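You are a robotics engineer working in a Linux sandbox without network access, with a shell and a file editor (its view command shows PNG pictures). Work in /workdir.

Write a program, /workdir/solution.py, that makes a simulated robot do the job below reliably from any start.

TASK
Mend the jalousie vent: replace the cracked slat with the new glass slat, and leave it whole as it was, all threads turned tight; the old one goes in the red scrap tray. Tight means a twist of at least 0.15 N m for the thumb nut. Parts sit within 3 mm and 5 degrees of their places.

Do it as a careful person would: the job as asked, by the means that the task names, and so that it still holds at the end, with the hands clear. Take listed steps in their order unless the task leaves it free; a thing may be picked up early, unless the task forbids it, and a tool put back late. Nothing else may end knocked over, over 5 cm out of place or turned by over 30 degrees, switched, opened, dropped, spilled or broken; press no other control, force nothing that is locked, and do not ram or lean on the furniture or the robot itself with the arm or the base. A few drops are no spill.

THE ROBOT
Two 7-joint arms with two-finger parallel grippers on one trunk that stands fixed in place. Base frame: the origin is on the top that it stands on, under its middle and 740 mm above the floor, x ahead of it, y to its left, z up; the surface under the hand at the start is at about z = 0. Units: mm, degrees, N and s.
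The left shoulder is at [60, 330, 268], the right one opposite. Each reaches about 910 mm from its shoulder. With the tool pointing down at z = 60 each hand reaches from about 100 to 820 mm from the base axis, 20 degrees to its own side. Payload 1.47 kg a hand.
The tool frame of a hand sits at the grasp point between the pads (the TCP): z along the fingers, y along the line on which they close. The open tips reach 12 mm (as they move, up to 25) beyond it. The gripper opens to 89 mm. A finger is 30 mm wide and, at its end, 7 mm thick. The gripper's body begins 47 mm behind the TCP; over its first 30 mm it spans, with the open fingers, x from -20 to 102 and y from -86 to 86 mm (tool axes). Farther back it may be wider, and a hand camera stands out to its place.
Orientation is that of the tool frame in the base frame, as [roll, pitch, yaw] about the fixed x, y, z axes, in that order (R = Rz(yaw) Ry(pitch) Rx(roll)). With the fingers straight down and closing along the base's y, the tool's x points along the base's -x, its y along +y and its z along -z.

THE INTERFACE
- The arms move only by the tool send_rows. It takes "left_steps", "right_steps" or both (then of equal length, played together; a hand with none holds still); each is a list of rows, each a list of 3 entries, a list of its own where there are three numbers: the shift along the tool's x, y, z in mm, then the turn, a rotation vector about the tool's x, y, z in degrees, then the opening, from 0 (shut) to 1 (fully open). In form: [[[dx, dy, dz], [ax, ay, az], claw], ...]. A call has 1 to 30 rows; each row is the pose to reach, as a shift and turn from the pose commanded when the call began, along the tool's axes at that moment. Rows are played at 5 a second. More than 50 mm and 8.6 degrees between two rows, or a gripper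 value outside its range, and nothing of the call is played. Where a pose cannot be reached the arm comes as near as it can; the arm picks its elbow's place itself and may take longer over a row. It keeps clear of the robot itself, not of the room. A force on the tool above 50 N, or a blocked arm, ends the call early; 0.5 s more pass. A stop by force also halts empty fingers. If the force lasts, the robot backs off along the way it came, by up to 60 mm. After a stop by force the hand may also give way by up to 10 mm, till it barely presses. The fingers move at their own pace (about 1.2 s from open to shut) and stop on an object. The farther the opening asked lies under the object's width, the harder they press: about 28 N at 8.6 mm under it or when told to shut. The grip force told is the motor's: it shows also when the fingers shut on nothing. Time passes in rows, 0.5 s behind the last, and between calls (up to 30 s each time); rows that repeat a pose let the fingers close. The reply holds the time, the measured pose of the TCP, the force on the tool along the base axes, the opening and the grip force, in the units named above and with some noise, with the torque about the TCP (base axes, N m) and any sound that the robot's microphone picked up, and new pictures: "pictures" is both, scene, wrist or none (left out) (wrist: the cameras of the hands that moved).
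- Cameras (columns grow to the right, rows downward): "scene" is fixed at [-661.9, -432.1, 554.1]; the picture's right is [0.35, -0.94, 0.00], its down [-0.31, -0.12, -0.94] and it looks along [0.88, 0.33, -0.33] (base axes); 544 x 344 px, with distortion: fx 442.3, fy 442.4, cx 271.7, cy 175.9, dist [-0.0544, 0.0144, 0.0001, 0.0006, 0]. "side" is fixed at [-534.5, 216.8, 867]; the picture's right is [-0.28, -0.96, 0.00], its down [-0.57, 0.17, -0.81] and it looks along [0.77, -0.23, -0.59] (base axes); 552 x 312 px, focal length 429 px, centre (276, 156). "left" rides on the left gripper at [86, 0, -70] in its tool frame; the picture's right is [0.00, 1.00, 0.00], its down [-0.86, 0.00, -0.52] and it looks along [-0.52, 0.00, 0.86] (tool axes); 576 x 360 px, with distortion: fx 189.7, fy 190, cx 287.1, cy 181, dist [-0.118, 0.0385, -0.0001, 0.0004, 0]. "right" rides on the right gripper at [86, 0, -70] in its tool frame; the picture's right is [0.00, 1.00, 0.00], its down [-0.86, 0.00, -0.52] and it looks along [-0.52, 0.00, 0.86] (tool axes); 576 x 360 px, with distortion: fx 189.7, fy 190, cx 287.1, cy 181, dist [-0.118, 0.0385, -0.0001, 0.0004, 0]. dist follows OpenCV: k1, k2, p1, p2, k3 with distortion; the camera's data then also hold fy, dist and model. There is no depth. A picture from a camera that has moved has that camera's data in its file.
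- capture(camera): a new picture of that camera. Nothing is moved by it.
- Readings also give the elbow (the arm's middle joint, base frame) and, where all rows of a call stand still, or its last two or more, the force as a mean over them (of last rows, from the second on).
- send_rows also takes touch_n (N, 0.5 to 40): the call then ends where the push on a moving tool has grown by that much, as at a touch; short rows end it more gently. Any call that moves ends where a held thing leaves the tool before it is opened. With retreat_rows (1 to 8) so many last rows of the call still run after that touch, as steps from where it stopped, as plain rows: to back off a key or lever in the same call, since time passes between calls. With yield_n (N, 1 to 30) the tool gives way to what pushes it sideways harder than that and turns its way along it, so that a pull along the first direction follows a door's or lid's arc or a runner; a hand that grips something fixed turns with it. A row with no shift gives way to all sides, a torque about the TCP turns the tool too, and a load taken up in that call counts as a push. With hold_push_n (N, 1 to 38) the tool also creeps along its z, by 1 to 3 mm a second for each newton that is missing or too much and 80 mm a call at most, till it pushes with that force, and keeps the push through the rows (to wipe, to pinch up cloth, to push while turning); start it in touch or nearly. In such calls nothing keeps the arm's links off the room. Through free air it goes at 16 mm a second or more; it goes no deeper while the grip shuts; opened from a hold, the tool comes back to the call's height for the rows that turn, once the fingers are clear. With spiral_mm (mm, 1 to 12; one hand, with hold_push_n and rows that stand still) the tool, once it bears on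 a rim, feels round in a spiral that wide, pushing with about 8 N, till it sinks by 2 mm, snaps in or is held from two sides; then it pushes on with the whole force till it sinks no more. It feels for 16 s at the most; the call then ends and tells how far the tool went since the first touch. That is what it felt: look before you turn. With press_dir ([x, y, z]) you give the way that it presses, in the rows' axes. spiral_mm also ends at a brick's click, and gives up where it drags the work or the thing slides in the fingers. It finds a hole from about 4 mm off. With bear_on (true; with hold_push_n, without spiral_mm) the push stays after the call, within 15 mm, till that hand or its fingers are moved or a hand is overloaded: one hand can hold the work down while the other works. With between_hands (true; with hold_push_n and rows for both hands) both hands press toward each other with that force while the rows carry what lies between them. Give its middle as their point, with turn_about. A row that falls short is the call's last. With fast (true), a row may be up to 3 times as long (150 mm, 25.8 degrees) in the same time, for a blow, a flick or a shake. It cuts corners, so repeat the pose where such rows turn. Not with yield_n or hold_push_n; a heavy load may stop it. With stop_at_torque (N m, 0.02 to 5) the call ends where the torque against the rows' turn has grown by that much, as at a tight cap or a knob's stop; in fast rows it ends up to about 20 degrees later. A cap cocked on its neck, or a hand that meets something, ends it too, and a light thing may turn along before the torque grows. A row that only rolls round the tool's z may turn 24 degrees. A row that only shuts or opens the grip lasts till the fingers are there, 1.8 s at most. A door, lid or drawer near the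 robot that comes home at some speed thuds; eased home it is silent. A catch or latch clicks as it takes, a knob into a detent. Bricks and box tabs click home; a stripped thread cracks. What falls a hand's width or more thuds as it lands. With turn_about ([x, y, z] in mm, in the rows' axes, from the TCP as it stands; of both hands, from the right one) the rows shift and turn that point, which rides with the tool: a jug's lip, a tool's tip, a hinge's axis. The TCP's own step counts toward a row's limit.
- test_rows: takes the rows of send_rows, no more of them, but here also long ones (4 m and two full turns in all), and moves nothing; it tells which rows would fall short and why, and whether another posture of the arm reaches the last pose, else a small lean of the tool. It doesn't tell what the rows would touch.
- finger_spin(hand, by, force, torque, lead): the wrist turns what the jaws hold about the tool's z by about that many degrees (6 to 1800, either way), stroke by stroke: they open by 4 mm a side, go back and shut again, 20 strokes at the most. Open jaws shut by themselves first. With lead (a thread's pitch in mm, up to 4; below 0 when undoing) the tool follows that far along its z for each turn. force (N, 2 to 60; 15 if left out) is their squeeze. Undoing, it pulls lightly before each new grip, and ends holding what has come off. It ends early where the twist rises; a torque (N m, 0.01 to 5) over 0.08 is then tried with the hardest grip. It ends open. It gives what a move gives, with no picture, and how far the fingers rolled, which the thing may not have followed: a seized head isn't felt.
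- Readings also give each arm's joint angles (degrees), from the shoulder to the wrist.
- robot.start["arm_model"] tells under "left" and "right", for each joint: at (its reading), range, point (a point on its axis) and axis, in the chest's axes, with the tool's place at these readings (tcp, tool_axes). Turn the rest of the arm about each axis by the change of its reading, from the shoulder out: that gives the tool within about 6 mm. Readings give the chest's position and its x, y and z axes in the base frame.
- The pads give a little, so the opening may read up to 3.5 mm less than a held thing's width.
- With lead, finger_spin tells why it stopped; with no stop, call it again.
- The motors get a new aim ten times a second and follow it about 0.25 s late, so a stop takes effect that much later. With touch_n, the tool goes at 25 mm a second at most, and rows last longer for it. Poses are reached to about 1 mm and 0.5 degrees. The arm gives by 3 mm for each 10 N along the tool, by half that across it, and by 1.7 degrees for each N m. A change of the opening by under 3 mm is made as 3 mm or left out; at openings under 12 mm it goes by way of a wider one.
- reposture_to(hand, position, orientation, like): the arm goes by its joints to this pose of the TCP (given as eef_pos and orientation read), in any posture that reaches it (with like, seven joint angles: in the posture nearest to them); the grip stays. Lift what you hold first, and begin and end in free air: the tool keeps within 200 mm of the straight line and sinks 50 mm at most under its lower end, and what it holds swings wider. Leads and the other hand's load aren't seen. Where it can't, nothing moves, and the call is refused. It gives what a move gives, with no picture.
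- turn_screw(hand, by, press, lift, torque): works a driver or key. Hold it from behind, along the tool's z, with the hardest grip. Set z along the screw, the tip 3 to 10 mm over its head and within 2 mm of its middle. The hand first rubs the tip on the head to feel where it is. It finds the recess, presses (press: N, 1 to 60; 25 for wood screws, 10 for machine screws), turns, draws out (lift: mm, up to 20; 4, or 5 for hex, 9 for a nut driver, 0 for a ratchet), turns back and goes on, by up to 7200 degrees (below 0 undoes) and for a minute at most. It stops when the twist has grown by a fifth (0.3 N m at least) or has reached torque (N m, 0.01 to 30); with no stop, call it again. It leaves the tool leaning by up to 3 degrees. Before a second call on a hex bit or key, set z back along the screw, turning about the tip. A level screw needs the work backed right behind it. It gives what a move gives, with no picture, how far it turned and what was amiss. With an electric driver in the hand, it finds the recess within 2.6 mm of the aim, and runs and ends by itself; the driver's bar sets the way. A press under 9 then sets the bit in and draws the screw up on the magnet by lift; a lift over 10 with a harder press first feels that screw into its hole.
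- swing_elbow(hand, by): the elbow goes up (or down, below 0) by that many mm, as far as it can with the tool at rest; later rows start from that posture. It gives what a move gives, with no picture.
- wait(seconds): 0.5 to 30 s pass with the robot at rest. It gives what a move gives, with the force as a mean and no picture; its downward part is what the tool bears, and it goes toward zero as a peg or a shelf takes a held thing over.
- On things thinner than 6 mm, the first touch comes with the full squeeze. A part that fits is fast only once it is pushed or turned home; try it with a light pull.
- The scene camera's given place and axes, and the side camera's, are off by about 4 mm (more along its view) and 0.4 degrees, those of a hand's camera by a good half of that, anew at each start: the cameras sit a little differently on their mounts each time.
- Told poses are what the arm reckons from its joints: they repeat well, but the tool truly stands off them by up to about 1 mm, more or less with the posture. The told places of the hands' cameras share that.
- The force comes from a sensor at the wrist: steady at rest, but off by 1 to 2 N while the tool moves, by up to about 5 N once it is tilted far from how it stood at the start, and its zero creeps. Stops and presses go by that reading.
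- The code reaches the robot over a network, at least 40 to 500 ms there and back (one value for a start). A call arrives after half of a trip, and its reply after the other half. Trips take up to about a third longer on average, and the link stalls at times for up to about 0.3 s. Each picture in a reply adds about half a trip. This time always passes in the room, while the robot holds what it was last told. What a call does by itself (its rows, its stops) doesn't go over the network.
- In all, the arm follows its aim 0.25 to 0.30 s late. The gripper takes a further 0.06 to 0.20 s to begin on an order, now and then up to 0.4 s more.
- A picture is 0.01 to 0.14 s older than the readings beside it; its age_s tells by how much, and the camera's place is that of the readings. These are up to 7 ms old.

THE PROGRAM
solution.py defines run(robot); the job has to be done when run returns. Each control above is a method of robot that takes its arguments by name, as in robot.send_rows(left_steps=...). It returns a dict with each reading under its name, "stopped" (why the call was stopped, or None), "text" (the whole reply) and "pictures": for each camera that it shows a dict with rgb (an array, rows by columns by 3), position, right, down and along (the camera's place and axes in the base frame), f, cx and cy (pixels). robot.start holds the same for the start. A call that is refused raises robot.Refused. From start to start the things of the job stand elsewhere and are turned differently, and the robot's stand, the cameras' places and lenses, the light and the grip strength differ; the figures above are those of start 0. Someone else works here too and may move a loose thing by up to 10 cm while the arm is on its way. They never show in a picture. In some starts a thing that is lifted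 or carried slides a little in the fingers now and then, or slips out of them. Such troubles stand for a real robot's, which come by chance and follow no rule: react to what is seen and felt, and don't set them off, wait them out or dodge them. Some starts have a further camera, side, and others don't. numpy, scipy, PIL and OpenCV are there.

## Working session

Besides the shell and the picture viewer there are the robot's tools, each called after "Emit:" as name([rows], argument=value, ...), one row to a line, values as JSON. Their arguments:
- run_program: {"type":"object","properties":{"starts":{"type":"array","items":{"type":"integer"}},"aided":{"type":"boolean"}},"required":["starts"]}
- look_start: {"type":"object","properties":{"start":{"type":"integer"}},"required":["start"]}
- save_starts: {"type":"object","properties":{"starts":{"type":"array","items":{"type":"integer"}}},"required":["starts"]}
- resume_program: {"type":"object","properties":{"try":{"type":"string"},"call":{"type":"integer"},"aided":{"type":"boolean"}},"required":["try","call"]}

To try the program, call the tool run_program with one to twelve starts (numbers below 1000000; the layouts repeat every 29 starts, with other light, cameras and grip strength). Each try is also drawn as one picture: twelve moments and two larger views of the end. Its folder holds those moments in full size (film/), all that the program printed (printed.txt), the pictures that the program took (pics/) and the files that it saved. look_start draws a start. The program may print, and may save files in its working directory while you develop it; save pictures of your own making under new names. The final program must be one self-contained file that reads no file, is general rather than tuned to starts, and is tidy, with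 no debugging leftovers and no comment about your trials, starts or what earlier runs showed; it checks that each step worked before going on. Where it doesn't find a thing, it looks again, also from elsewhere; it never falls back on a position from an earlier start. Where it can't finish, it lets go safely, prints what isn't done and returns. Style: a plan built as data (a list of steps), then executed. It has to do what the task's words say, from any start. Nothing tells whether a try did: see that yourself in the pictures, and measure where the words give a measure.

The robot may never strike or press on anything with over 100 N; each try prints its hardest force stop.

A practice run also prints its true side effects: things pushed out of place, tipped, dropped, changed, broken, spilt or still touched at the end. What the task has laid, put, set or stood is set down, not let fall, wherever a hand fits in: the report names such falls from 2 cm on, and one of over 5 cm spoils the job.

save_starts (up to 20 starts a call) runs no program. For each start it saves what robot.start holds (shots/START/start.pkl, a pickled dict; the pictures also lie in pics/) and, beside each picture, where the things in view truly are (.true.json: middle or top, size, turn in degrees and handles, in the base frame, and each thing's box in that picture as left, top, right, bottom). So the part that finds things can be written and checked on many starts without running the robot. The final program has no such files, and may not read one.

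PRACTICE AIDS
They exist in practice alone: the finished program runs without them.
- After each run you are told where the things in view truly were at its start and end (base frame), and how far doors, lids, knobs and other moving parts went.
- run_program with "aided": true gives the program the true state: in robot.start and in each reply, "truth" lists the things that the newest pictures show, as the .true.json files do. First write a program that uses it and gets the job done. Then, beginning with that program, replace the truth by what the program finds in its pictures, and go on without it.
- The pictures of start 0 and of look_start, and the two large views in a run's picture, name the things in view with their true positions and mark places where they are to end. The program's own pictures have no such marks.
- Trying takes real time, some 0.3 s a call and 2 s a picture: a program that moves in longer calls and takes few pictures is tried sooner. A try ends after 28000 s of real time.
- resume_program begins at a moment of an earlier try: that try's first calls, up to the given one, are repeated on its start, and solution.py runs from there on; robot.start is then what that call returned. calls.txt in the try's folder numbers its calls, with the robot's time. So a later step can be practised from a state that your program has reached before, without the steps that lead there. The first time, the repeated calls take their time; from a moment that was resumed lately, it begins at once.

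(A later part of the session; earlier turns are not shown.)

```bash
cd /workdir && ls && wc -l src/*
```

```text
__pycache__
build.sh
dev
lay.py
lay2.py
pics
runs
shots
solution.py
src
start0
view
    11 src/00_head.py
    93 src/10_geometry.py
    69 src/20_views.py
   108 src/22_shapes.py
   186 src/24_fit.py
   129 src/26_things.py
   135 src/28_scene.py
    98 src/30_arm.py
   156 src/32_hand.py
   218 src/40_planner.py
   307 src/50_places.py
   442 src/60_worker.py
  1952 total
```

```bash
cd /workdir && cat src/40_planner*
```

```text
# ---------------------------------------------------------------- planning moves

# Balls that cover the camera mast between the arms.
MAST = np.array([(0, 0, 25, 48), (0, 0, 70, 42)] + [(x, 0, 100, 30) for x in (-80, -35, 10, 55)]
                + [(-5 - 0.25 * z, 0, 100 + z, 30) for z in range(40, 600, 45)], float)
TOO_CROWDED, ROOM_IN_TRANSIT = 0.8, 55.0
# How far the robot keeps each ball of an arm and its hand from its other parts.
GUARD = np.r_[[22] * len(ARM_BALLS), 6, 6, 9, 9, 22, 14, 5]
# An idle arm is parked with its elbow tucked in, or leaning back if the work is at its foot.
TUCKED_IN, LEANING_BACK = vec(52, 17, -65, 72, 16, 100, -9), vec(46, -13, -38, 94, -8, 96, 8)
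# For each joint: the range to keep within, and how far inside of it to stay by choice.
JOINT_LOW, JOINT_HIGH = vec(-150, -105, -150, 32, -150, -80, -142), vec(150, 105, 150, 165, 150, 160, 142)
JOINT_EASE = vec(50, 30, 70, 25, 60, 30, 15)
# Where the tool may stop on its way: so far above either end, and so much nearer to the shoulder.
LIFTS = (35, 0), (70, 0), (150, 0), (100, 90), (220, 60), (120, -70)


@dataclasses.dataclass
class Lane:
    """The tool's way in to a part's seat. It waits depth mm out along the way, which is given in the seat's frame."""
    seat: np.ndarray
    grasp: np.ndarray
    local_way: np.ndarray
    depth: float
    cost: float = 0.0
    sweep: float = 0.0
    joints: np.ndarray = None

    @property
    def way(self):
        return self.seat[:3, :3] @ self.local_way

    def out(self, distance):
        return self.seat @ shift(*self.local_way * distance)

    def tool(self, distance):
        return self.out(distance) @ self.grasp

    def poses(self):
        """The poses that the tool passes, from where it waits to the ends of its rolls at the seat."""
        rolls = (-0.25, -0.5, -0.25, 0, 0.25, 0.5) if self.sweep else ()
        return ([self.tool(self.depth * share) for share in (1, 0.5, 0)]
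                + [self.tool(0) @ turn(z=self.sweep * share) for share in rolls])


def beyond_balls(points, balls):
    return (spatial.distance.cdist(points.reshape(-1, 3), balls[:, :3]) - balls[:, 3]).min(axis=1).reshape(points.shape[:-1])


def cheapest_chain(count, leg_cost):
    """The chain of stops from number 0 to number 1 that costs least, or None. A leg costs 1 more than leg_cost tells."""
    passed, queue = set(), [(1.0, True, (0,))]
    while queue:
        cost, priced, chain = heapq.heappop(queue)
        if chain[-1] in passed or cost == math.inf:
            continue
        if not priced:
            heapq.heappush(queue, (cost + leg_cost(*chain[-2:]), True, chain))
        elif chain[-1] == 1:
            return chain
        else:
            passed.add(chain[-1])
            for stop in set(range(count)) - passed:
                heapq.heappush(queue, (cost + (stop != 1), False, chain + (stop,)))
    return None


class Planner:
    """Chooses postures and ways that keep the arms clear of the things, the robot and the room."""

    def __init__(self, scene, hands):
        self.scene, self.hands, self.shunned = scene, hands, []
        feet = np.array([hand.arm.shoulder * (1, 1, 0) for hand in hands.values()])
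        self.own_ground = np.concatenate([foot + lattice((-47, 47), (-47, 47), 0) for foot in feet])
        self.parks = np.concatenate([hand.arm.balls(TUCKED_IN[None])[0, FOREARM:] for hand in hands.values()])
        self.fixed = np.concatenate([MAST] + [np.c_[hand.arm.ball_points, hand.arm.ball_radii][:FOOT] for hand in hands.values()])

    def other(self, hand):
        return self.hands[OTHER[hand.name]]

    def parking(self, hand):
        frame = self.scene.frame
        hemmed_in = frame.pose is not None and FRAME.body.at(frame.pose).distance(hand.arm.shoulder[None] * (1, 1, 0))[0] < 140
        return LEANING_BACK if hemmed_in else TUCKED_IN

    def beyond_table(self, points, more=np.zeros((0, 3))):
        """How far the points lie outside the ground that the robot and the things are seen to stand on."""
        known = np.concatenate([self.own_ground, more] + [carry(thing.pose, thing.kind.skin) for thing in self.scene.standing()])
        sides = spatial.ConvexHull(known[:, :2]).equations
        return (points[..., :2] @ sides[:, :2].T + sides[:, 2]).max(axis=-1)

    def crowding(self, hand, joints, tool_balls, obstacles, other_joints, least_room=0.0):
        """For each posture and each part of the arm: 0 where it has the room that it wants, 1 where it touches.
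        The last column tells likewise how far the arm swings out over the table's edge, where a wall or a post may be."""
        arm, other, other_fingers = hand.arm, self.other(hand).arm, finger_balls(self.other(hand).gap)
        tools, links = arm.poses(joints), len(ARM_BALLS)
        points = np.concatenate([arm.balls(joints), carry_each(tools, tool_balls[:, :3])], axis=1)
        radii = np.r_[arm.ball_radii, tool_balls[:, 3]]
        room = np.maximum(np.r_[[40] * links, [15] * len(HAND_BALLS), tool_balls[:, 4]], least_room)
        others = np.r_[np.c_[other.balls(other_joints[None])[0], other.ball_radii + 4 * (np.arange(len(GUARD)) >= FOOT)],
                       np.c_[carry(other.poses(other_joints[None])[0], other_fingers[:, :3]), other_fingers[:, 3]]]
        robot = beyond_balls(points, others)
        robot[:, FOREARM:] = np.minimum(robot[:, FOREARM:], beyond_balls(points[:, FOREARM:], np.c_[arm.ball_points, arm.ball_radii][:FOOT]))
        free = np.min([robot - np.r_[GUARD, [14] * len(tool_balls)], beyond_balls(points, MAST), points[..., 2] + 3,
                       obstacles.distance(points) - 12 * (np.arange(len(radii)) < links)], axis=0)
        beyond, behind = self.beyond_table(points, self.parks), 1.75 * (self.own_ground[:, 0].min() - points[..., 0] + radii - 10)
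        beyond = np.c_[(beyond + radii - 10)[:, ELBOW:WRIST], beyond[:, WRIST:] - 10, behind[:, ELBOW:]].max(axis=1)
        return np.maximum(np.c_[(1 - (free - radii) / room)[:, FOOT:], np.tanh(beyond / 85)], 0)

    def strain(self, joints):
        """For each posture: 0 where it is easy, 1 or more where a joint is too near its end or the wrist too straight."""
        near_end = 1 - np.minimum(joints - JOINT_LOW, JOINT_HIGH - joints) / JOINT_EASE
        return np.maximum(np.c_[near_end, 1.3 - np.abs(joints[:, 5]) / 25], 0).max(axis=1)

    def rate(self, hand, lanes, opening, obstacles, other_joints=None):
        """The lanes that the hand can follow, each in its best posture, the best first."""
        other_joints = self.parking(self.other(hand)) if other_joints is None else other_joints
        lanes = [lane for lane in lanes if (lane.seat @ lane.grasp)[2, 2] < 0.1]
        rated = [lane for k in range(0, len(lanes), 300)
                 for lane in self.rate_some(hand, lanes[k:k + 300], finger_balls(opening), obstacles, other_joints)]
        return sorted(rated, key=lambda lane: lane.cost)

    def rate_some(self, hand, lanes, fingers, obstacles, other_joints):
        poses, sweeps = np.array([lane.poses() for lane in lanes]), np.array([lane.sweep for lane in lanes])
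        first, numbers = hand.arm.postures(poses[:, 0])
        joints, costs = first, np.square(first[:, [2, 4]] / 120).sum(axis=1) * 0.3
        for shunned in (posture for whose, posture in self.shunned if whose is hand):
            costs = costs + (1.5 + sweeps[numbers] / 100) * np.exp(-np.abs(first - shunned).mean(axis=1) / 15)
        for k in range(poses.shape[1]):
            if not len(joints):
                return []
            joints, miss = hand.arm.follow(joints, poses[numbers, k], 6)
            crowding, strain = self.crowding(hand, joints, fingers, obstacles, other_joints), self.strain(joints)
            costs = costs + (3 * crowding[:, :-1].max(axis=1) ** 2 + 5 * crowding[:, -1] ** 2 + 2 * strain ** 2) / poses.shape[1]
            able = (miss < 1) & (crowding.max(axis=1) < TOO_CROWDED) & (strain < 1)
            first, numbers, joints, costs = first[able], numbers[able], joints[able], costs[able]
        best = {numbers[i]: i for i in np.argsort(-costs)}
        return [dataclasses.replace(lanes[k], cost=lanes[k].cost + costs[i], joints=first[i]) for k, i in best.items()]

    def lifted(self, hand, joints, height, inward):
        """The posture with the tool that much higher and nearer to the shoulder, as far as the arm gets there."""
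        pose = hand.arm.poses(joints[None])[0]
        way = height * UP + inward * unit((hand.arm.shoulder - pose[:3, 3]) * (1, 1, 0))
        for share in np.linspace(0.2, 1, 5):
            further, miss = hand.arm.follow(joints[None], shift(*way * share) @ pose, 4)
            if miss[0] > 1 or self.strain(further)[0] > max(1, self.strain(joints[None])[0]):
                break
            joints = further[0]
        return joints

    def hazard(self, path):
        """How much harm a part could come to on this path: it is best carried low, and not over the vent's opening."""
        across = np.abs(carry(inverse(self.scene.frame.pose), path)[:, :2])
        return path[:, 2].max() / 100 + 2 * np.mean(np.all(across < (135, 100), axis=1))

    def route(self, hand, goal):
        """The postures that lead to the goal by clear sweeps of the joints, or None."""
        obstacles, balls = self.scene.boxes(hand.load), finger_balls(hand.gap)
        if hand.load:
            balls = np.r_[balls, np.pad(carry(hand.load.local, hand.load.kind.skin), ((0, 0), (0, 2)))]

        def crowding_at(joints):
            return self.crowding(hand, np.array(joints), balls, obstacles, self.other(hand).joints, ROOM_IN_TRANSIT)

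        @functools.lru_cache(maxsize=None)
        def leg_cost(first, second):
            joints = np.linspace(stops[first], stops[second], 8 + int(np.abs(stops[second] - stops[first]).max() / 2.5))
            crowding, tools = crowding_at(joints), hand.arm.poses(joints)[:, :3, 3]
            wide = np.linalg.norm(tools - np.linspace(tools[0], tools[-1], len(tools)), axis=1).max() > 170
            low = tools[:, 2].min() < tools[[0, -1], 2].min() - 35
            ends = crowding[[0, -1]]
            blocked = np.any(crowding > np.maximum(0.6, ends.max(axis=0) + np.r_[np.full(ends.shape[1] - 1, 0.05), 0.1]))
            fading = np.linalg.norm(tools[:, None] - tools[[0, -1]], axis=2)[..., None] / (3 * ROOM_IN_TRANSIT)
            cost = 10 * np.max(crowding - np.maximum(ends - fading, 0).max(axis=1)) + 2 * (first > 1) * ends[0].max() ** 2
            cost += self.hazard(tools) if hand.load else 0
            return math.inf if wide or low or blocked else cost

        stops, random = [hand.joints, goal], np.random.default_rng(len(self.shunned))
        batches = [[self.lifted(hand, end, *lift) for end in stops for lift in LIFTS] + [TUCKED_IN]]
        for count in (60, 150):
            shares = np.clip(random.uniform(-0.5, 1.5, (count, 1)), 0, 1)
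            batches.append(hand.joints + shares * (goal - hand.joints) + random.normal(0, 16, (count, 7)))
        most = np.r_[np.full(crowding_at(stops).shape[1] - 1, 0.6), max(0.6, crowding_at(stops)[:, -1].max() + 0.03)]
        for batch in map(np.array, batches):
            stops += list(batch[np.all(crowding_at(batch) < most, axis=1) & (self.strain(batch) < max(1, *self.strain(np.array(stops))))])
            chain = cheapest_chain(len(stops), leg_cost)
            if chain:
                return [stops[k] for k in chain[1:]]
        return None

    def sweep(self, hand, goal, splits=3):
        """Sweeps the joints to the goal, in shorter legs if the robot won't do it in one."""
        try:
            hand.repose(hand.arm.poses(goal[None])[0], goal)
        except hand.robot.Refused:
            if not splits:
                raise
            self.sweep(hand, (hand.joints + goal) / 2, splits - 1)
            self.sweep(hand, goal, splits - 1)

    def travel(self, hand, goal):
        """Takes the arm into the goal's posture."""
        if np.abs(goal - hand.joints).max() < 6:
            hand.move(hand.arm.poses(goal[None])[0], pace=10)
            return
        route = self.route(hand, goal)
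        if not route:
            self.shunned.append((hand, goal))
            raise Trouble(f"there is no clear way for the {hand.name} arm")
        for joints in route:
            self.sweep(hand, joints)

    def park(self, hand):
        if hand.parked is not self.parking(hand):
            self.travel(hand, self.parking(hand))
            hand.parked = self.parking(hand)
```

```bash
cd /workdir && cat src/60_worker.py
```

```text
# ---------------------------------------------------------------- choosing hands and grasps

DETOUR = 20.0


class Chooser:
    """Chooses the hand, the grasp and the lane for each leg of a part's way."""

    def __init__(self, scene, planner, table):
        self.scene, self.planner, self.table = scene, planner, table

    def rate(self, hand, part, lanes, **options):
        obstacles, openings = self.scene.boxes(part), [part.kind.approach(lane.grasp) for lane in lanes]
        rated = [self.planner.rate(hand, [lane for lane, own in zip(lanes, openings) if own == opening], opening, obstacles, **options)
                 for opening in set(openings)]
        return sorted(itertools.chain(*rated), key=lambda lane: lane.cost)

    def puts(self, hand, part, target, grasps):
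        """For each of the grasps that serves, by its identity, the best lane into the target."""
        seats = target.seats(hand, part)
        lanes = [lane for seat, cost in seats for grasp in grasps for lane in target.lanes_in(part, seat, grasp, cost)]
        return {id(lane.grasp): lane for lane in reversed(self.rate(hand, part, lanes))}

    def put(self, hand, part, target):
        return next(iter(self.puts(hand, part, target, [part.grasp]).values()), None)

    def takes(self, part, held, puts):
        """The grasps with which the other hand can take over a part that is held so, each with its cost, the best first."""
        options = []
        for grasp, alike in itertools.product(part.kind.grasps, part.kind.alike):
            room = room_between_grippers(part, held, alike @ grasp)
            if room > 16:
                onward = puts[id(grasp)].cost if id(grasp) in puts else DETOUR
                options.append((onward + max(35 - room, 0) / 8, alike, grasp))
        return sorted(options, key=lambda option: option[0])

    def pick(self, part, target, preferred):
        """The hand and the lane to take the part with, or None. The grasp has to serve for the target, or else for the table."""
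        lanes = [lane for seat, cost in part.kind.either_way(part.pose) for grasp, more in part.place.grasps(part)
                 for lane in part.place.lanes_out(part, seat, grasp, cost + more)]
        picks = {hand: self.rate(hand, part, lanes) for hand in self.planner.hands.values()}
        usual = list(part.kind.grasps) if part.kind is SLAT else []
        puts = {hand: self.puts(hand, part, target, {id(grasp): grasp for grasp in usual + [lane.grasp for lane in own[:25]]}.values())
                for hand, own in picks.items()}
        options = []
        for hand, lane in ((hand, lane) for hand, own in picks.items() for lane in own):
            cost = lane.cost + 0.5 * (hand is not preferred) + abs((lane.grasp @ shift(z=PAD))[0, 3]) / 20 + tilt_of(lane.grasp @ DOWN) / 60
            if id(lane.grasp) in puts[hand]:
                options.append((cost + puts[hand][id(lane.grasp)].cost, hand, lane))
            elif part.kind is SLAT:
                takes = self.takes(part, lane.grasp, puts[self.planner.other(hand)])
                options.append((cost + DETOUR / 2 + (takes[0][0] if takes else 2 * DETOUR), hand, lane))
        if not options:
            return None if target is self.table else self.pick(part, self.table, preferred)
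        return min(options, key=lambda option: option[0])[1:]

    def midair(self, giver, part, taken):
        """Poses for the held part, with their costs, in which each hand comes at it from its own side."""
        own, other = (carry(grasp, (0, 0, -170)) for grasp in (part.grasp, taken))
        middle, left = (part.grasp + taken)[:3, 3] / 2, unit(own - other) * giver.arm.side
        ahead = unit(np.cross(left, (own + other) / 2 - middle))
        meeting = np.eye(4)
        meeting[:3] = np.column_stack([ahead, left, np.cross(ahead, left), middle])
        choices = lattice((300, 390, 480), (-80, 0, 80), (110, 180, 260))
        poses = np.array([flat(x, y, yaw, z) @ turn(y=-lean) @ inverse(meeting)
                          for x, y, z in choices for yaw in (-30, 0, 30) for lean in (0, 35)])
        skins = carry_each(poses, part.kind.skin)
        room = np.minimum(self.scene.boxes(part).distance(skins), skins[..., 2]).min(axis=1)
        return [(pose, self.planner.hazard(skin) / 2) for pose, skin, free in zip(poses, skins, room) if free > 35]

    def meeting(self, giver, part, target):
        """The lanes of the hand that holds the part out, and of the one that takes it on toward the target."""
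        taker, options = self.planner.other(giver), []
        for onward, alike, grasp in self.takes(part, part.grasp, self.puts(taker, part, target, part.kind.grasps)):
            if options and onward > min(option[0] for option in options) - 2:
                break
            shows = [Lane(seat, part.grasp, -part.grasp[:3, 2], 50.0, cost) for seat, cost in self.midair(giver, part, alike @ grasp)]
            for show in self.rate(giver, part, shows)[:12]:
                takes = self.rate(taker, part, [Lane(show.seat @ alike, grasp, -grasp[:3, 2], 50.0)], other_joints=giver.arm.reach(show))
                options += [(onward + show.cost + take.cost, show, take) for take in takes]
        if not options:
            raise Trouble(f"the {part.name} can't be handed over")
        return min(options, key=lambda option: option[0])[1:]

    def viewpoint(self, hand, spot, lowest):
        """The best lane for the hand to roll its camera round over the spot, or None."""
        inward = unit((hand.arm.shoulder - spot) * (1, 1, 0))
        lanes = [Lane(flat(*(spot + inward * back)[:2], yaw, lowest + more), DOWN, UP, 0.0, (abs(back) + more) / 200, sweep=144)
                 for back in (-150, -70, 0, 60, 120, 200) for more in (0, 60, 140, 220) for yaw in range(0, 360, 30)]
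        return next(iter(self.planner.rate(hand, lanes, hand.opening, self.scene.boxes())), None)


# ---------------------------------------------------------------- doing the job

SAFE_HEIGHT = 380.0
ATTEMPTS, TRIES_WITH_ONE_GRIP, MOST_STEPS = 14, 3, 60


class Worker:
    """Moves parts from place to place, and puts right what goes amiss on the way."""

    def __init__(self, robot):
        self.robot, self.scene = robot, Scene()
        self.hands = {name: Hand(robot, name) for name in HANDS}
        self.hand = self.hands["right"]
        self.planner = Planner(self.scene, self.hands)
        self.table = Table(self.scene, self.planner)
        self.choose = Chooser(self.scene, self.planner, self.table)
        self.places = {"table": self.table, "scrap tray": Tray(self.scene, self.scene.tray)}
        for name, kind in (("first nut", Stud), ("second nut", Stud), ("keeper bar", Posts), ("new slat", Holder)):
            self.note_home(self.scene[name], kind)

    def note_home(self, part, kind):
        part.place = self.places[f"{part.name}'s seat"] = kind(self.scene, part.bearer, part.local.copy())

    def change_to(self, hand):
        self.planner.park(self.planner.other(hand))
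        self.hand = hand

    def park_both(self):
        try:
            self.planner.park(self.hands["left"])
        except Trouble:
            self.planner.park(self.hands["right"])
        for hand in self.hands.values():
            self.planner.park(hand)

    # Looking around

    def room_views(self):
        return [View(self.robot.capture(camera=name)["pictures"][name]) for name in self.robot.start["pictures"] if name not in HANDS]

    def overviews(self):
        """Gives ever more views of the table: from the room, from the parked hands and from further out."""
        self.park_both()
        views = self.room_views() + [hand.look() for hand in self.hands.values()]
        for x, y, yaw in ((500, 170, -20), (440, 260, 35)):
            for hand in self.hands.values():
                hand.move(flat(x, y * hand.arm.side, yaw * hand.arm.side, 420) @ DOWN @ turn(y=30))
                views.append(hand.look())
                self.planner.park(hand)
            yield views

    def watch_leaflet(self):
        """Someone may shift the leaflet, which is tall enough to be in the arms' way."""
        leaflet = self.scene.leaflet
        if leaflet.pose is not None:
            views = self.room_views() + [hand.look() for hand in self.hands.values()]
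            found = self.scene.find(leaflet, views, leaflet.pose[:2, 3] - 130, leaflet.pose[:2, 3] + 130)
            if found and apart(found.pose, leaflet.pose)[1] < 45:
                leaflet.local = found.pose

    def survey(self):
        for hand in self.hands.values():
            hand.move(raised(hand.pose, max(SAFE_HEIGHT - hand.pose[2, 3], 0)))
        if not any(self.scene.find_all(views) for views in self.overviews()):
            missing = [thing.name for thing in self.scene.things if thing.local is None]
            if missing != ["leaflet"]:
                raise Trouble(f"the {' and the '.join(missing)} can't be found")

    def viewpoints(self, spot, height=200):
        """The hands that can look at the spot from close by, each with its lane, the best first."""
        options = [(hand, self.choose.viewpoint(hand, spot, height)) for hand in self.hands.values()]
        options = sorted((option for option in options if option[1]), key=lambda option: option[1].cost)
        if not options:
            raise Trouble("neither hand can get close enough to look")
        return options

    def look_around(self, hand, lane):
        """Views from three sides."""
        self.change_to(hand)
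        self.planner.travel(hand, lane.joints)
        views = []
        for roll in (-0.5, 1, -0.5):
            hand.roll(roll * lane.sweep)
            views.append(hand.look())
        return views

    def inspect_vent(self):
        """Measures the vent with each hand, which also shows how its camera sits, and finds the cracked slat."""
        frame, all_views = self.scene.frame, []
        for hand, lane in reversed(self.viewpoints(frame.pose[:3, 3])):
            hand.mount = np.eye(4)
            views = self.look_around(hand, lane)
            self.scene.follow(frame, views[-1:], far=True)
            found = self.scene.measure(frame, levelled(frame.pose), views, ON_TABLE, (10, 6, 3, 2, 2), with_mount=True)
            if found.convincing:
                frame.local, hand.mount = found.pose, found.mount
                for view in views:
                    view.pose = view.told @ hand.mount
                all_views += views
        if not all_views:
            self.find_again(frame)
        slat = self.scene.taped_slat(all_views)
        if not slat:
            raise Trouble("no slat is seen to be cracked")
        slat.name = "cracked slat"
        for slat in self.scene.slats:
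            self.note_home(slat, Clips)

    def find_again(self, thing):
        """For a thing that isn't where it was seen: looks for it all over the table, and has the step begun again."""
        self.get_clear()
        if isinstance(thing.kind, Part):
            thing.lose()
        else:
            sightings = (self.scene.find(thing, views, *WHOLE_TABLE) for views in self.overviews())
            thing.local = next((found.pose for found in sightings if found), thing.local)
        raise Trouble(f"the {thing.name} isn't where it was seen")

    def search_around(self, part, spot, reach, height, views):
        """Adds views from that height over the spot to the earlier ones, and looks for the part in all of them."""
        views += self.look_around(*self.viewpoints(spot, height)[0])
        found = self.scene.measure(self.scene.frame, levelled(self.scene.frame.pose), views, ON_TABLE, (10, 6, 3, 2))
        if found.convincing:
            self.scene.frame.local = found.pose
        seats = [place.base.pose @ place.seat for place in self.places.values() if place.kind is part.kind]
        return self.scene.find_lost(part, views, spot, reach, seats)

    def recover(self, part):
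        """Finds a part that has got away, and notes the seat that it may have fallen into."""
        if part.pose is not None:
            part.lose()
        views = []
        pose = self.search_around(part, (part.last_seen @ part.kind.middle)[:3, 3] * (1, 1, 0.3), 200, 200, views)
        if pose is None:
            sightings = (self.scene.find_lost(part, wide, vec(500, 0, 0), 650) for wide in self.overviews())
            pose, views = next((pose for pose in sightings if pose is not None), None), []
        if pose is not None:
            pose = self.search_around(part, (pose @ part.kind.middle)[:3, 3], 80, 100 + part.kind.size[0] / 4, views)
        if pose is None:
            raise Trouble(f"the {part.name} can't be found")
        seats = ((place, place.holds(part, pose)) for place in self.places.values())
        place, seat = next((option for option in seats if option[1] is not None), (Anywhere(self.scene), pose))
        part.rest(seat, place.base, place)

    # Moving a part

    def aim(self, place, anchor, lane, far=False):
        """Looks, and moves the lane's seat along with the thing that it lies on."""
        view = self.hand.look()
        if anchor:
            before, seat = anchor.pose, lane.seat
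            if not place.follow(self.hand, anchor, view, far):
                self.find_again(anchor)
            lane.seat = anchor.pose @ inverse(before) @ seat
            if np.any(np.greater(apart(seat, lane.seat), (20, 12) if far else (6, 4))):
                raise Trouble(f"the {anchor.name} has moved")
        if self.hand.load:
            self.scene.follow_in_jaws(self.hand.load, [view])
            lane.grasp = self.hand.load.grasp

    def close_in(self, part, place, anchor, lane, distance):
        """Takes the tool down the lane by sight, to that distance from the seat."""
        hand = self.hand
        self.planner.travel(hand, lane.joints)
        self.aim(place, anchor, lane, far=True)
        hand.move(lane.tool(lane.depth))
        hand.exit = Exit(lane.way, hand.pose[:3, 3], part.kind.approach(lane.grasp), hand.force)
        if hand.move(lane.tool(distance), pace=4, touch_n=6):
            raise Trouble("something is in the way")
        if anchor:
            self.aim(place, anchor, lane)
            hand.settle(lane.tool(distance))

    def get_clear(self):
        """Backs out of the lane that the hand is in. A part that sticks there is left there."""
        hand = self.hand
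        if hand.exit is None:
            return
        way = hand.exit.way
        if not hand.load:
            hand.set_jaws(max(hand.opening, hand.exit.opening))
        for _ in range(4):
            start = hand.pose
            if not hand.move(shift(*way * ((hand.exit.end - start[:3, 3]) @ way)) @ start, pace=4, touch_n=7):
                hand.exit = None
                return
            if (hand.exit.force - hand.force) @ way > 6 or apart(start, hand.pose)[0] < 2:
                break
        hand.move(start, pace=2, touch_n=9)
        if hand.load:
            hand.let_go()
        raise Trouble(f"the {hand.name} hand is caught")

    def hindrances(self, part):
        """What has to come off the vent to get at a part that lies by one of its slats, each with the name of its place."""
        seated = [(other, name) for name, place in self.places.items() for other in self.scene.things
                  if other.place is place and other.bearer is self.scene.frame and other is not part]
        skin = carry(part.pose, part.kind.skin)
        gap, slat = min(((SLAT.body.at(other.pose).distance(skin).min(), (other.name, name))
                         for other, name in seated if other.kind is SLAT), default=(math.inf, None))
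        return [(other.name, name) for kind in (NUT, BAR) for other, name in seated if other.kind is kind] + [slat] if gap < 30 else []

    def fetch(self, part, target):
        choice = self.choose.pick(part, target, self.hand)
        if not choice:
            hindrances = self.hindrances(part)
            raise InTheWay(part.name, hindrances) if hindrances else Trouble(f"neither hand can take the {part.name}")
        hand, lane = choice
        self.change_to(hand)
        hand.set_jaws(part.kind.approach(lane.grasp))
        self.close_in(part, part.place, part.bearer or part, lane, 5)
        if hand.move(lane.tool(0), pace=2, touch_n=5):
            hand.move(shift(*lane.way * 1.5) @ hand.pose)
        part.place.free(hand, part, lane)
        self.get_clear()

    def hand_over(self, part, target):
        giver, taker = self.hand, self.planner.other(self.hand)
        giver.tries += 1
        show, take = self.choose.meeting(giver, part, target)
        self.planner.travel(giver, giver.arm.reach(show))
        taker.set_jaws(part.kind.approach(take.grasp))
        self.planner.travel(taker, take.joints)
        try:
            self.scene.follow_in_jaws(part, [giver.look(taker), taker.look(giver)])
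            take.seat = part.pose @ inverse(show.seat) @ take.seat
            taker.settle(take.tool(take.depth))
            if taker.move(take.tool(0), pace=3, touch_n=5):
                raise Trouble(f"the {taker.name} hand doesn't get round the {part.name}")
            taker.settle(take.tool(0))
            taker.set_jaws(part.kind.squeeze(take.grasp))
            if not taker.feels(part, take.grasp):
                raise Trouble(f"the {taker.name} hand has missed the {part.name}")
            giver.let_go()
            taker.take(part, take.seat, take.grasp)
            self.hand = taker
        finally:
            empty = self.planner.other(self.hand)
            empty.set_jaws(max(empty.opening, part.kind.approach(take.grasp)))
            empty.move(empty.pose @ shift(z=-take.depth), pace=5)
            self.planner.park(empty)

    def deliver(self, part, target):
        """Puts the held part in the target, if need be with the other hand. If it won't go in as it is held, it is set down."""
        self.scene.follow_in_jaws(part, [self.hand.look()])
        if self.hand.tries >= TRIES_WITH_ONE_GRIP and target is not self.table:
            self.set_down()
            raise Trouble(f"the {part.name} has to be taken anew")
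        for _ in range(3):
            lane = self.choose.put(self.hand, part, target)
            if lane or part.kind is not SLAT:
                break
            self.hand_over(part, target)
        if not lane:
            self.hand.tries = TRIES_WITH_ONE_GRIP
            raise Trouble(f"the {part.name} can't be put there as it is held")
        self.close_in(part, target, target.base, lane, target.near)
        self.hand.tries += 1
        target.enter(self.hand, part, lane)
        self.get_clear()
        if part.place is target and target.shows(part, self.hand.look()):
            return
        self.recover(part)
        if part.place is not target and not target.will_do(part):
            raise Trouble(f"the {part.name} doesn't lie as it should")

    def move_part(self, part, target):
        part, target = self.scene[part], self.places[target]
        self.watch_leaflet()
        if self.hand.load is not part:
            if part.pose is None or isinstance(part.place, Anywhere):
                self.recover(part)
            if target.will_do(part):
                return
            self.fetch(part, target)
        self.deliver(part, target)

    def set_down(self):
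        if self.hand.load:
            self.deliver(self.hand.load, self.table)

    def let_down(self):
        """Lowers what the hand still holds onto whatever is under it, and lets go."""
        hand = self.hand
        if hand.load:
            hand.exit = Exit(UP, hand.pose[:3, 3], 0.0, hand.force)
            if not hand.move(raised(hand.pose, -hand.pose[2, 3]), pace=4, touch_n=3):
                raise Trouble(f"nothing bears the {hand.load.name}")
            hand.let_go()
            self.get_clear()

    def attempt(self, action, *arguments):
        """Does the action, and if it meets with trouble, again in other postures. Tells whether it got done."""
        self.planner.shunned.clear()
        for _ in range(ATTEMPTS):
            try:
                self.get_clear()
                action(self, *arguments)
                return True
            except (Trouble, self.robot.Refused) as trouble:
                print(f"  trouble: {trouble}")
                self.planner.shunned.append((self.hand, self.hand.joints))
        return False


PLAN = [
    ("find the vent, the new slat and the scrap tray", Worker.survey),
    ("find the cracked slat", Worker.inspect_vent),
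    ("undo the first thumb nut", Worker.move_part, "first nut", "table"),
    ("undo the second thumb nut", Worker.move_part, "second nut", "table"),
    ("take the keeper bar off", Worker.move_part, "keeper bar", "table"),
    ("lay the cracked slat in the scrap tray", Worker.move_part, "cracked slat", "scrap tray"),
    ("fit the new slat", Worker.move_part, "new slat", "cracked slat's seat"),
    ("put the keeper bar back", Worker.move_part, "keeper bar", "keeper bar's seat"),
    ("tighten the first thumb nut", Worker.move_part, "first nut", "first nut's seat"),
    ("tighten the second thumb nut", Worker.move_part, "second nut", "second nut's seat"),
]


def detour(step, part, hindrances):
    """The steps that lay the hindrances aside, do the step and put them back. A nut waits on the table till they are back."""
    def aside(name):
        return f"lay the {name} aside", Worker.move_part, name, "table"

    clearing = [aside(name) for name, _ in hindrances]
    restoring = [(f"put the {name} back", Worker.move_part, name, place) for name, place in reversed(hindrances)]
    return clearing + ([aside(part)] + restoring + [step] if len(hindrances) > 1 else [step] + restoring)


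def run(robot):
    worker, steps = Worker(robot), list(PLAN)
    for _ in range(MOST_STEPS):
        words, *step = steps[0]
        print(words)
        try:
            if not worker.attempt(*step):
                break
            del steps[0]
        except InTheWay as blocked:
            steps[:1] = detour(steps[0], *blocked.args)
        if not steps:
            break
    undone = [words for words, *_ in steps]
    if not (worker.attempt(Worker.set_down) or worker.attempt(Worker.let_down)):
        undone.append("let go")
    if not worker.attempt(Worker.park_both):
        undone.append("take the hands clear")
    print(f"Not done: {'; '.join(undone)}." if undone else "The vent is mended.")
```

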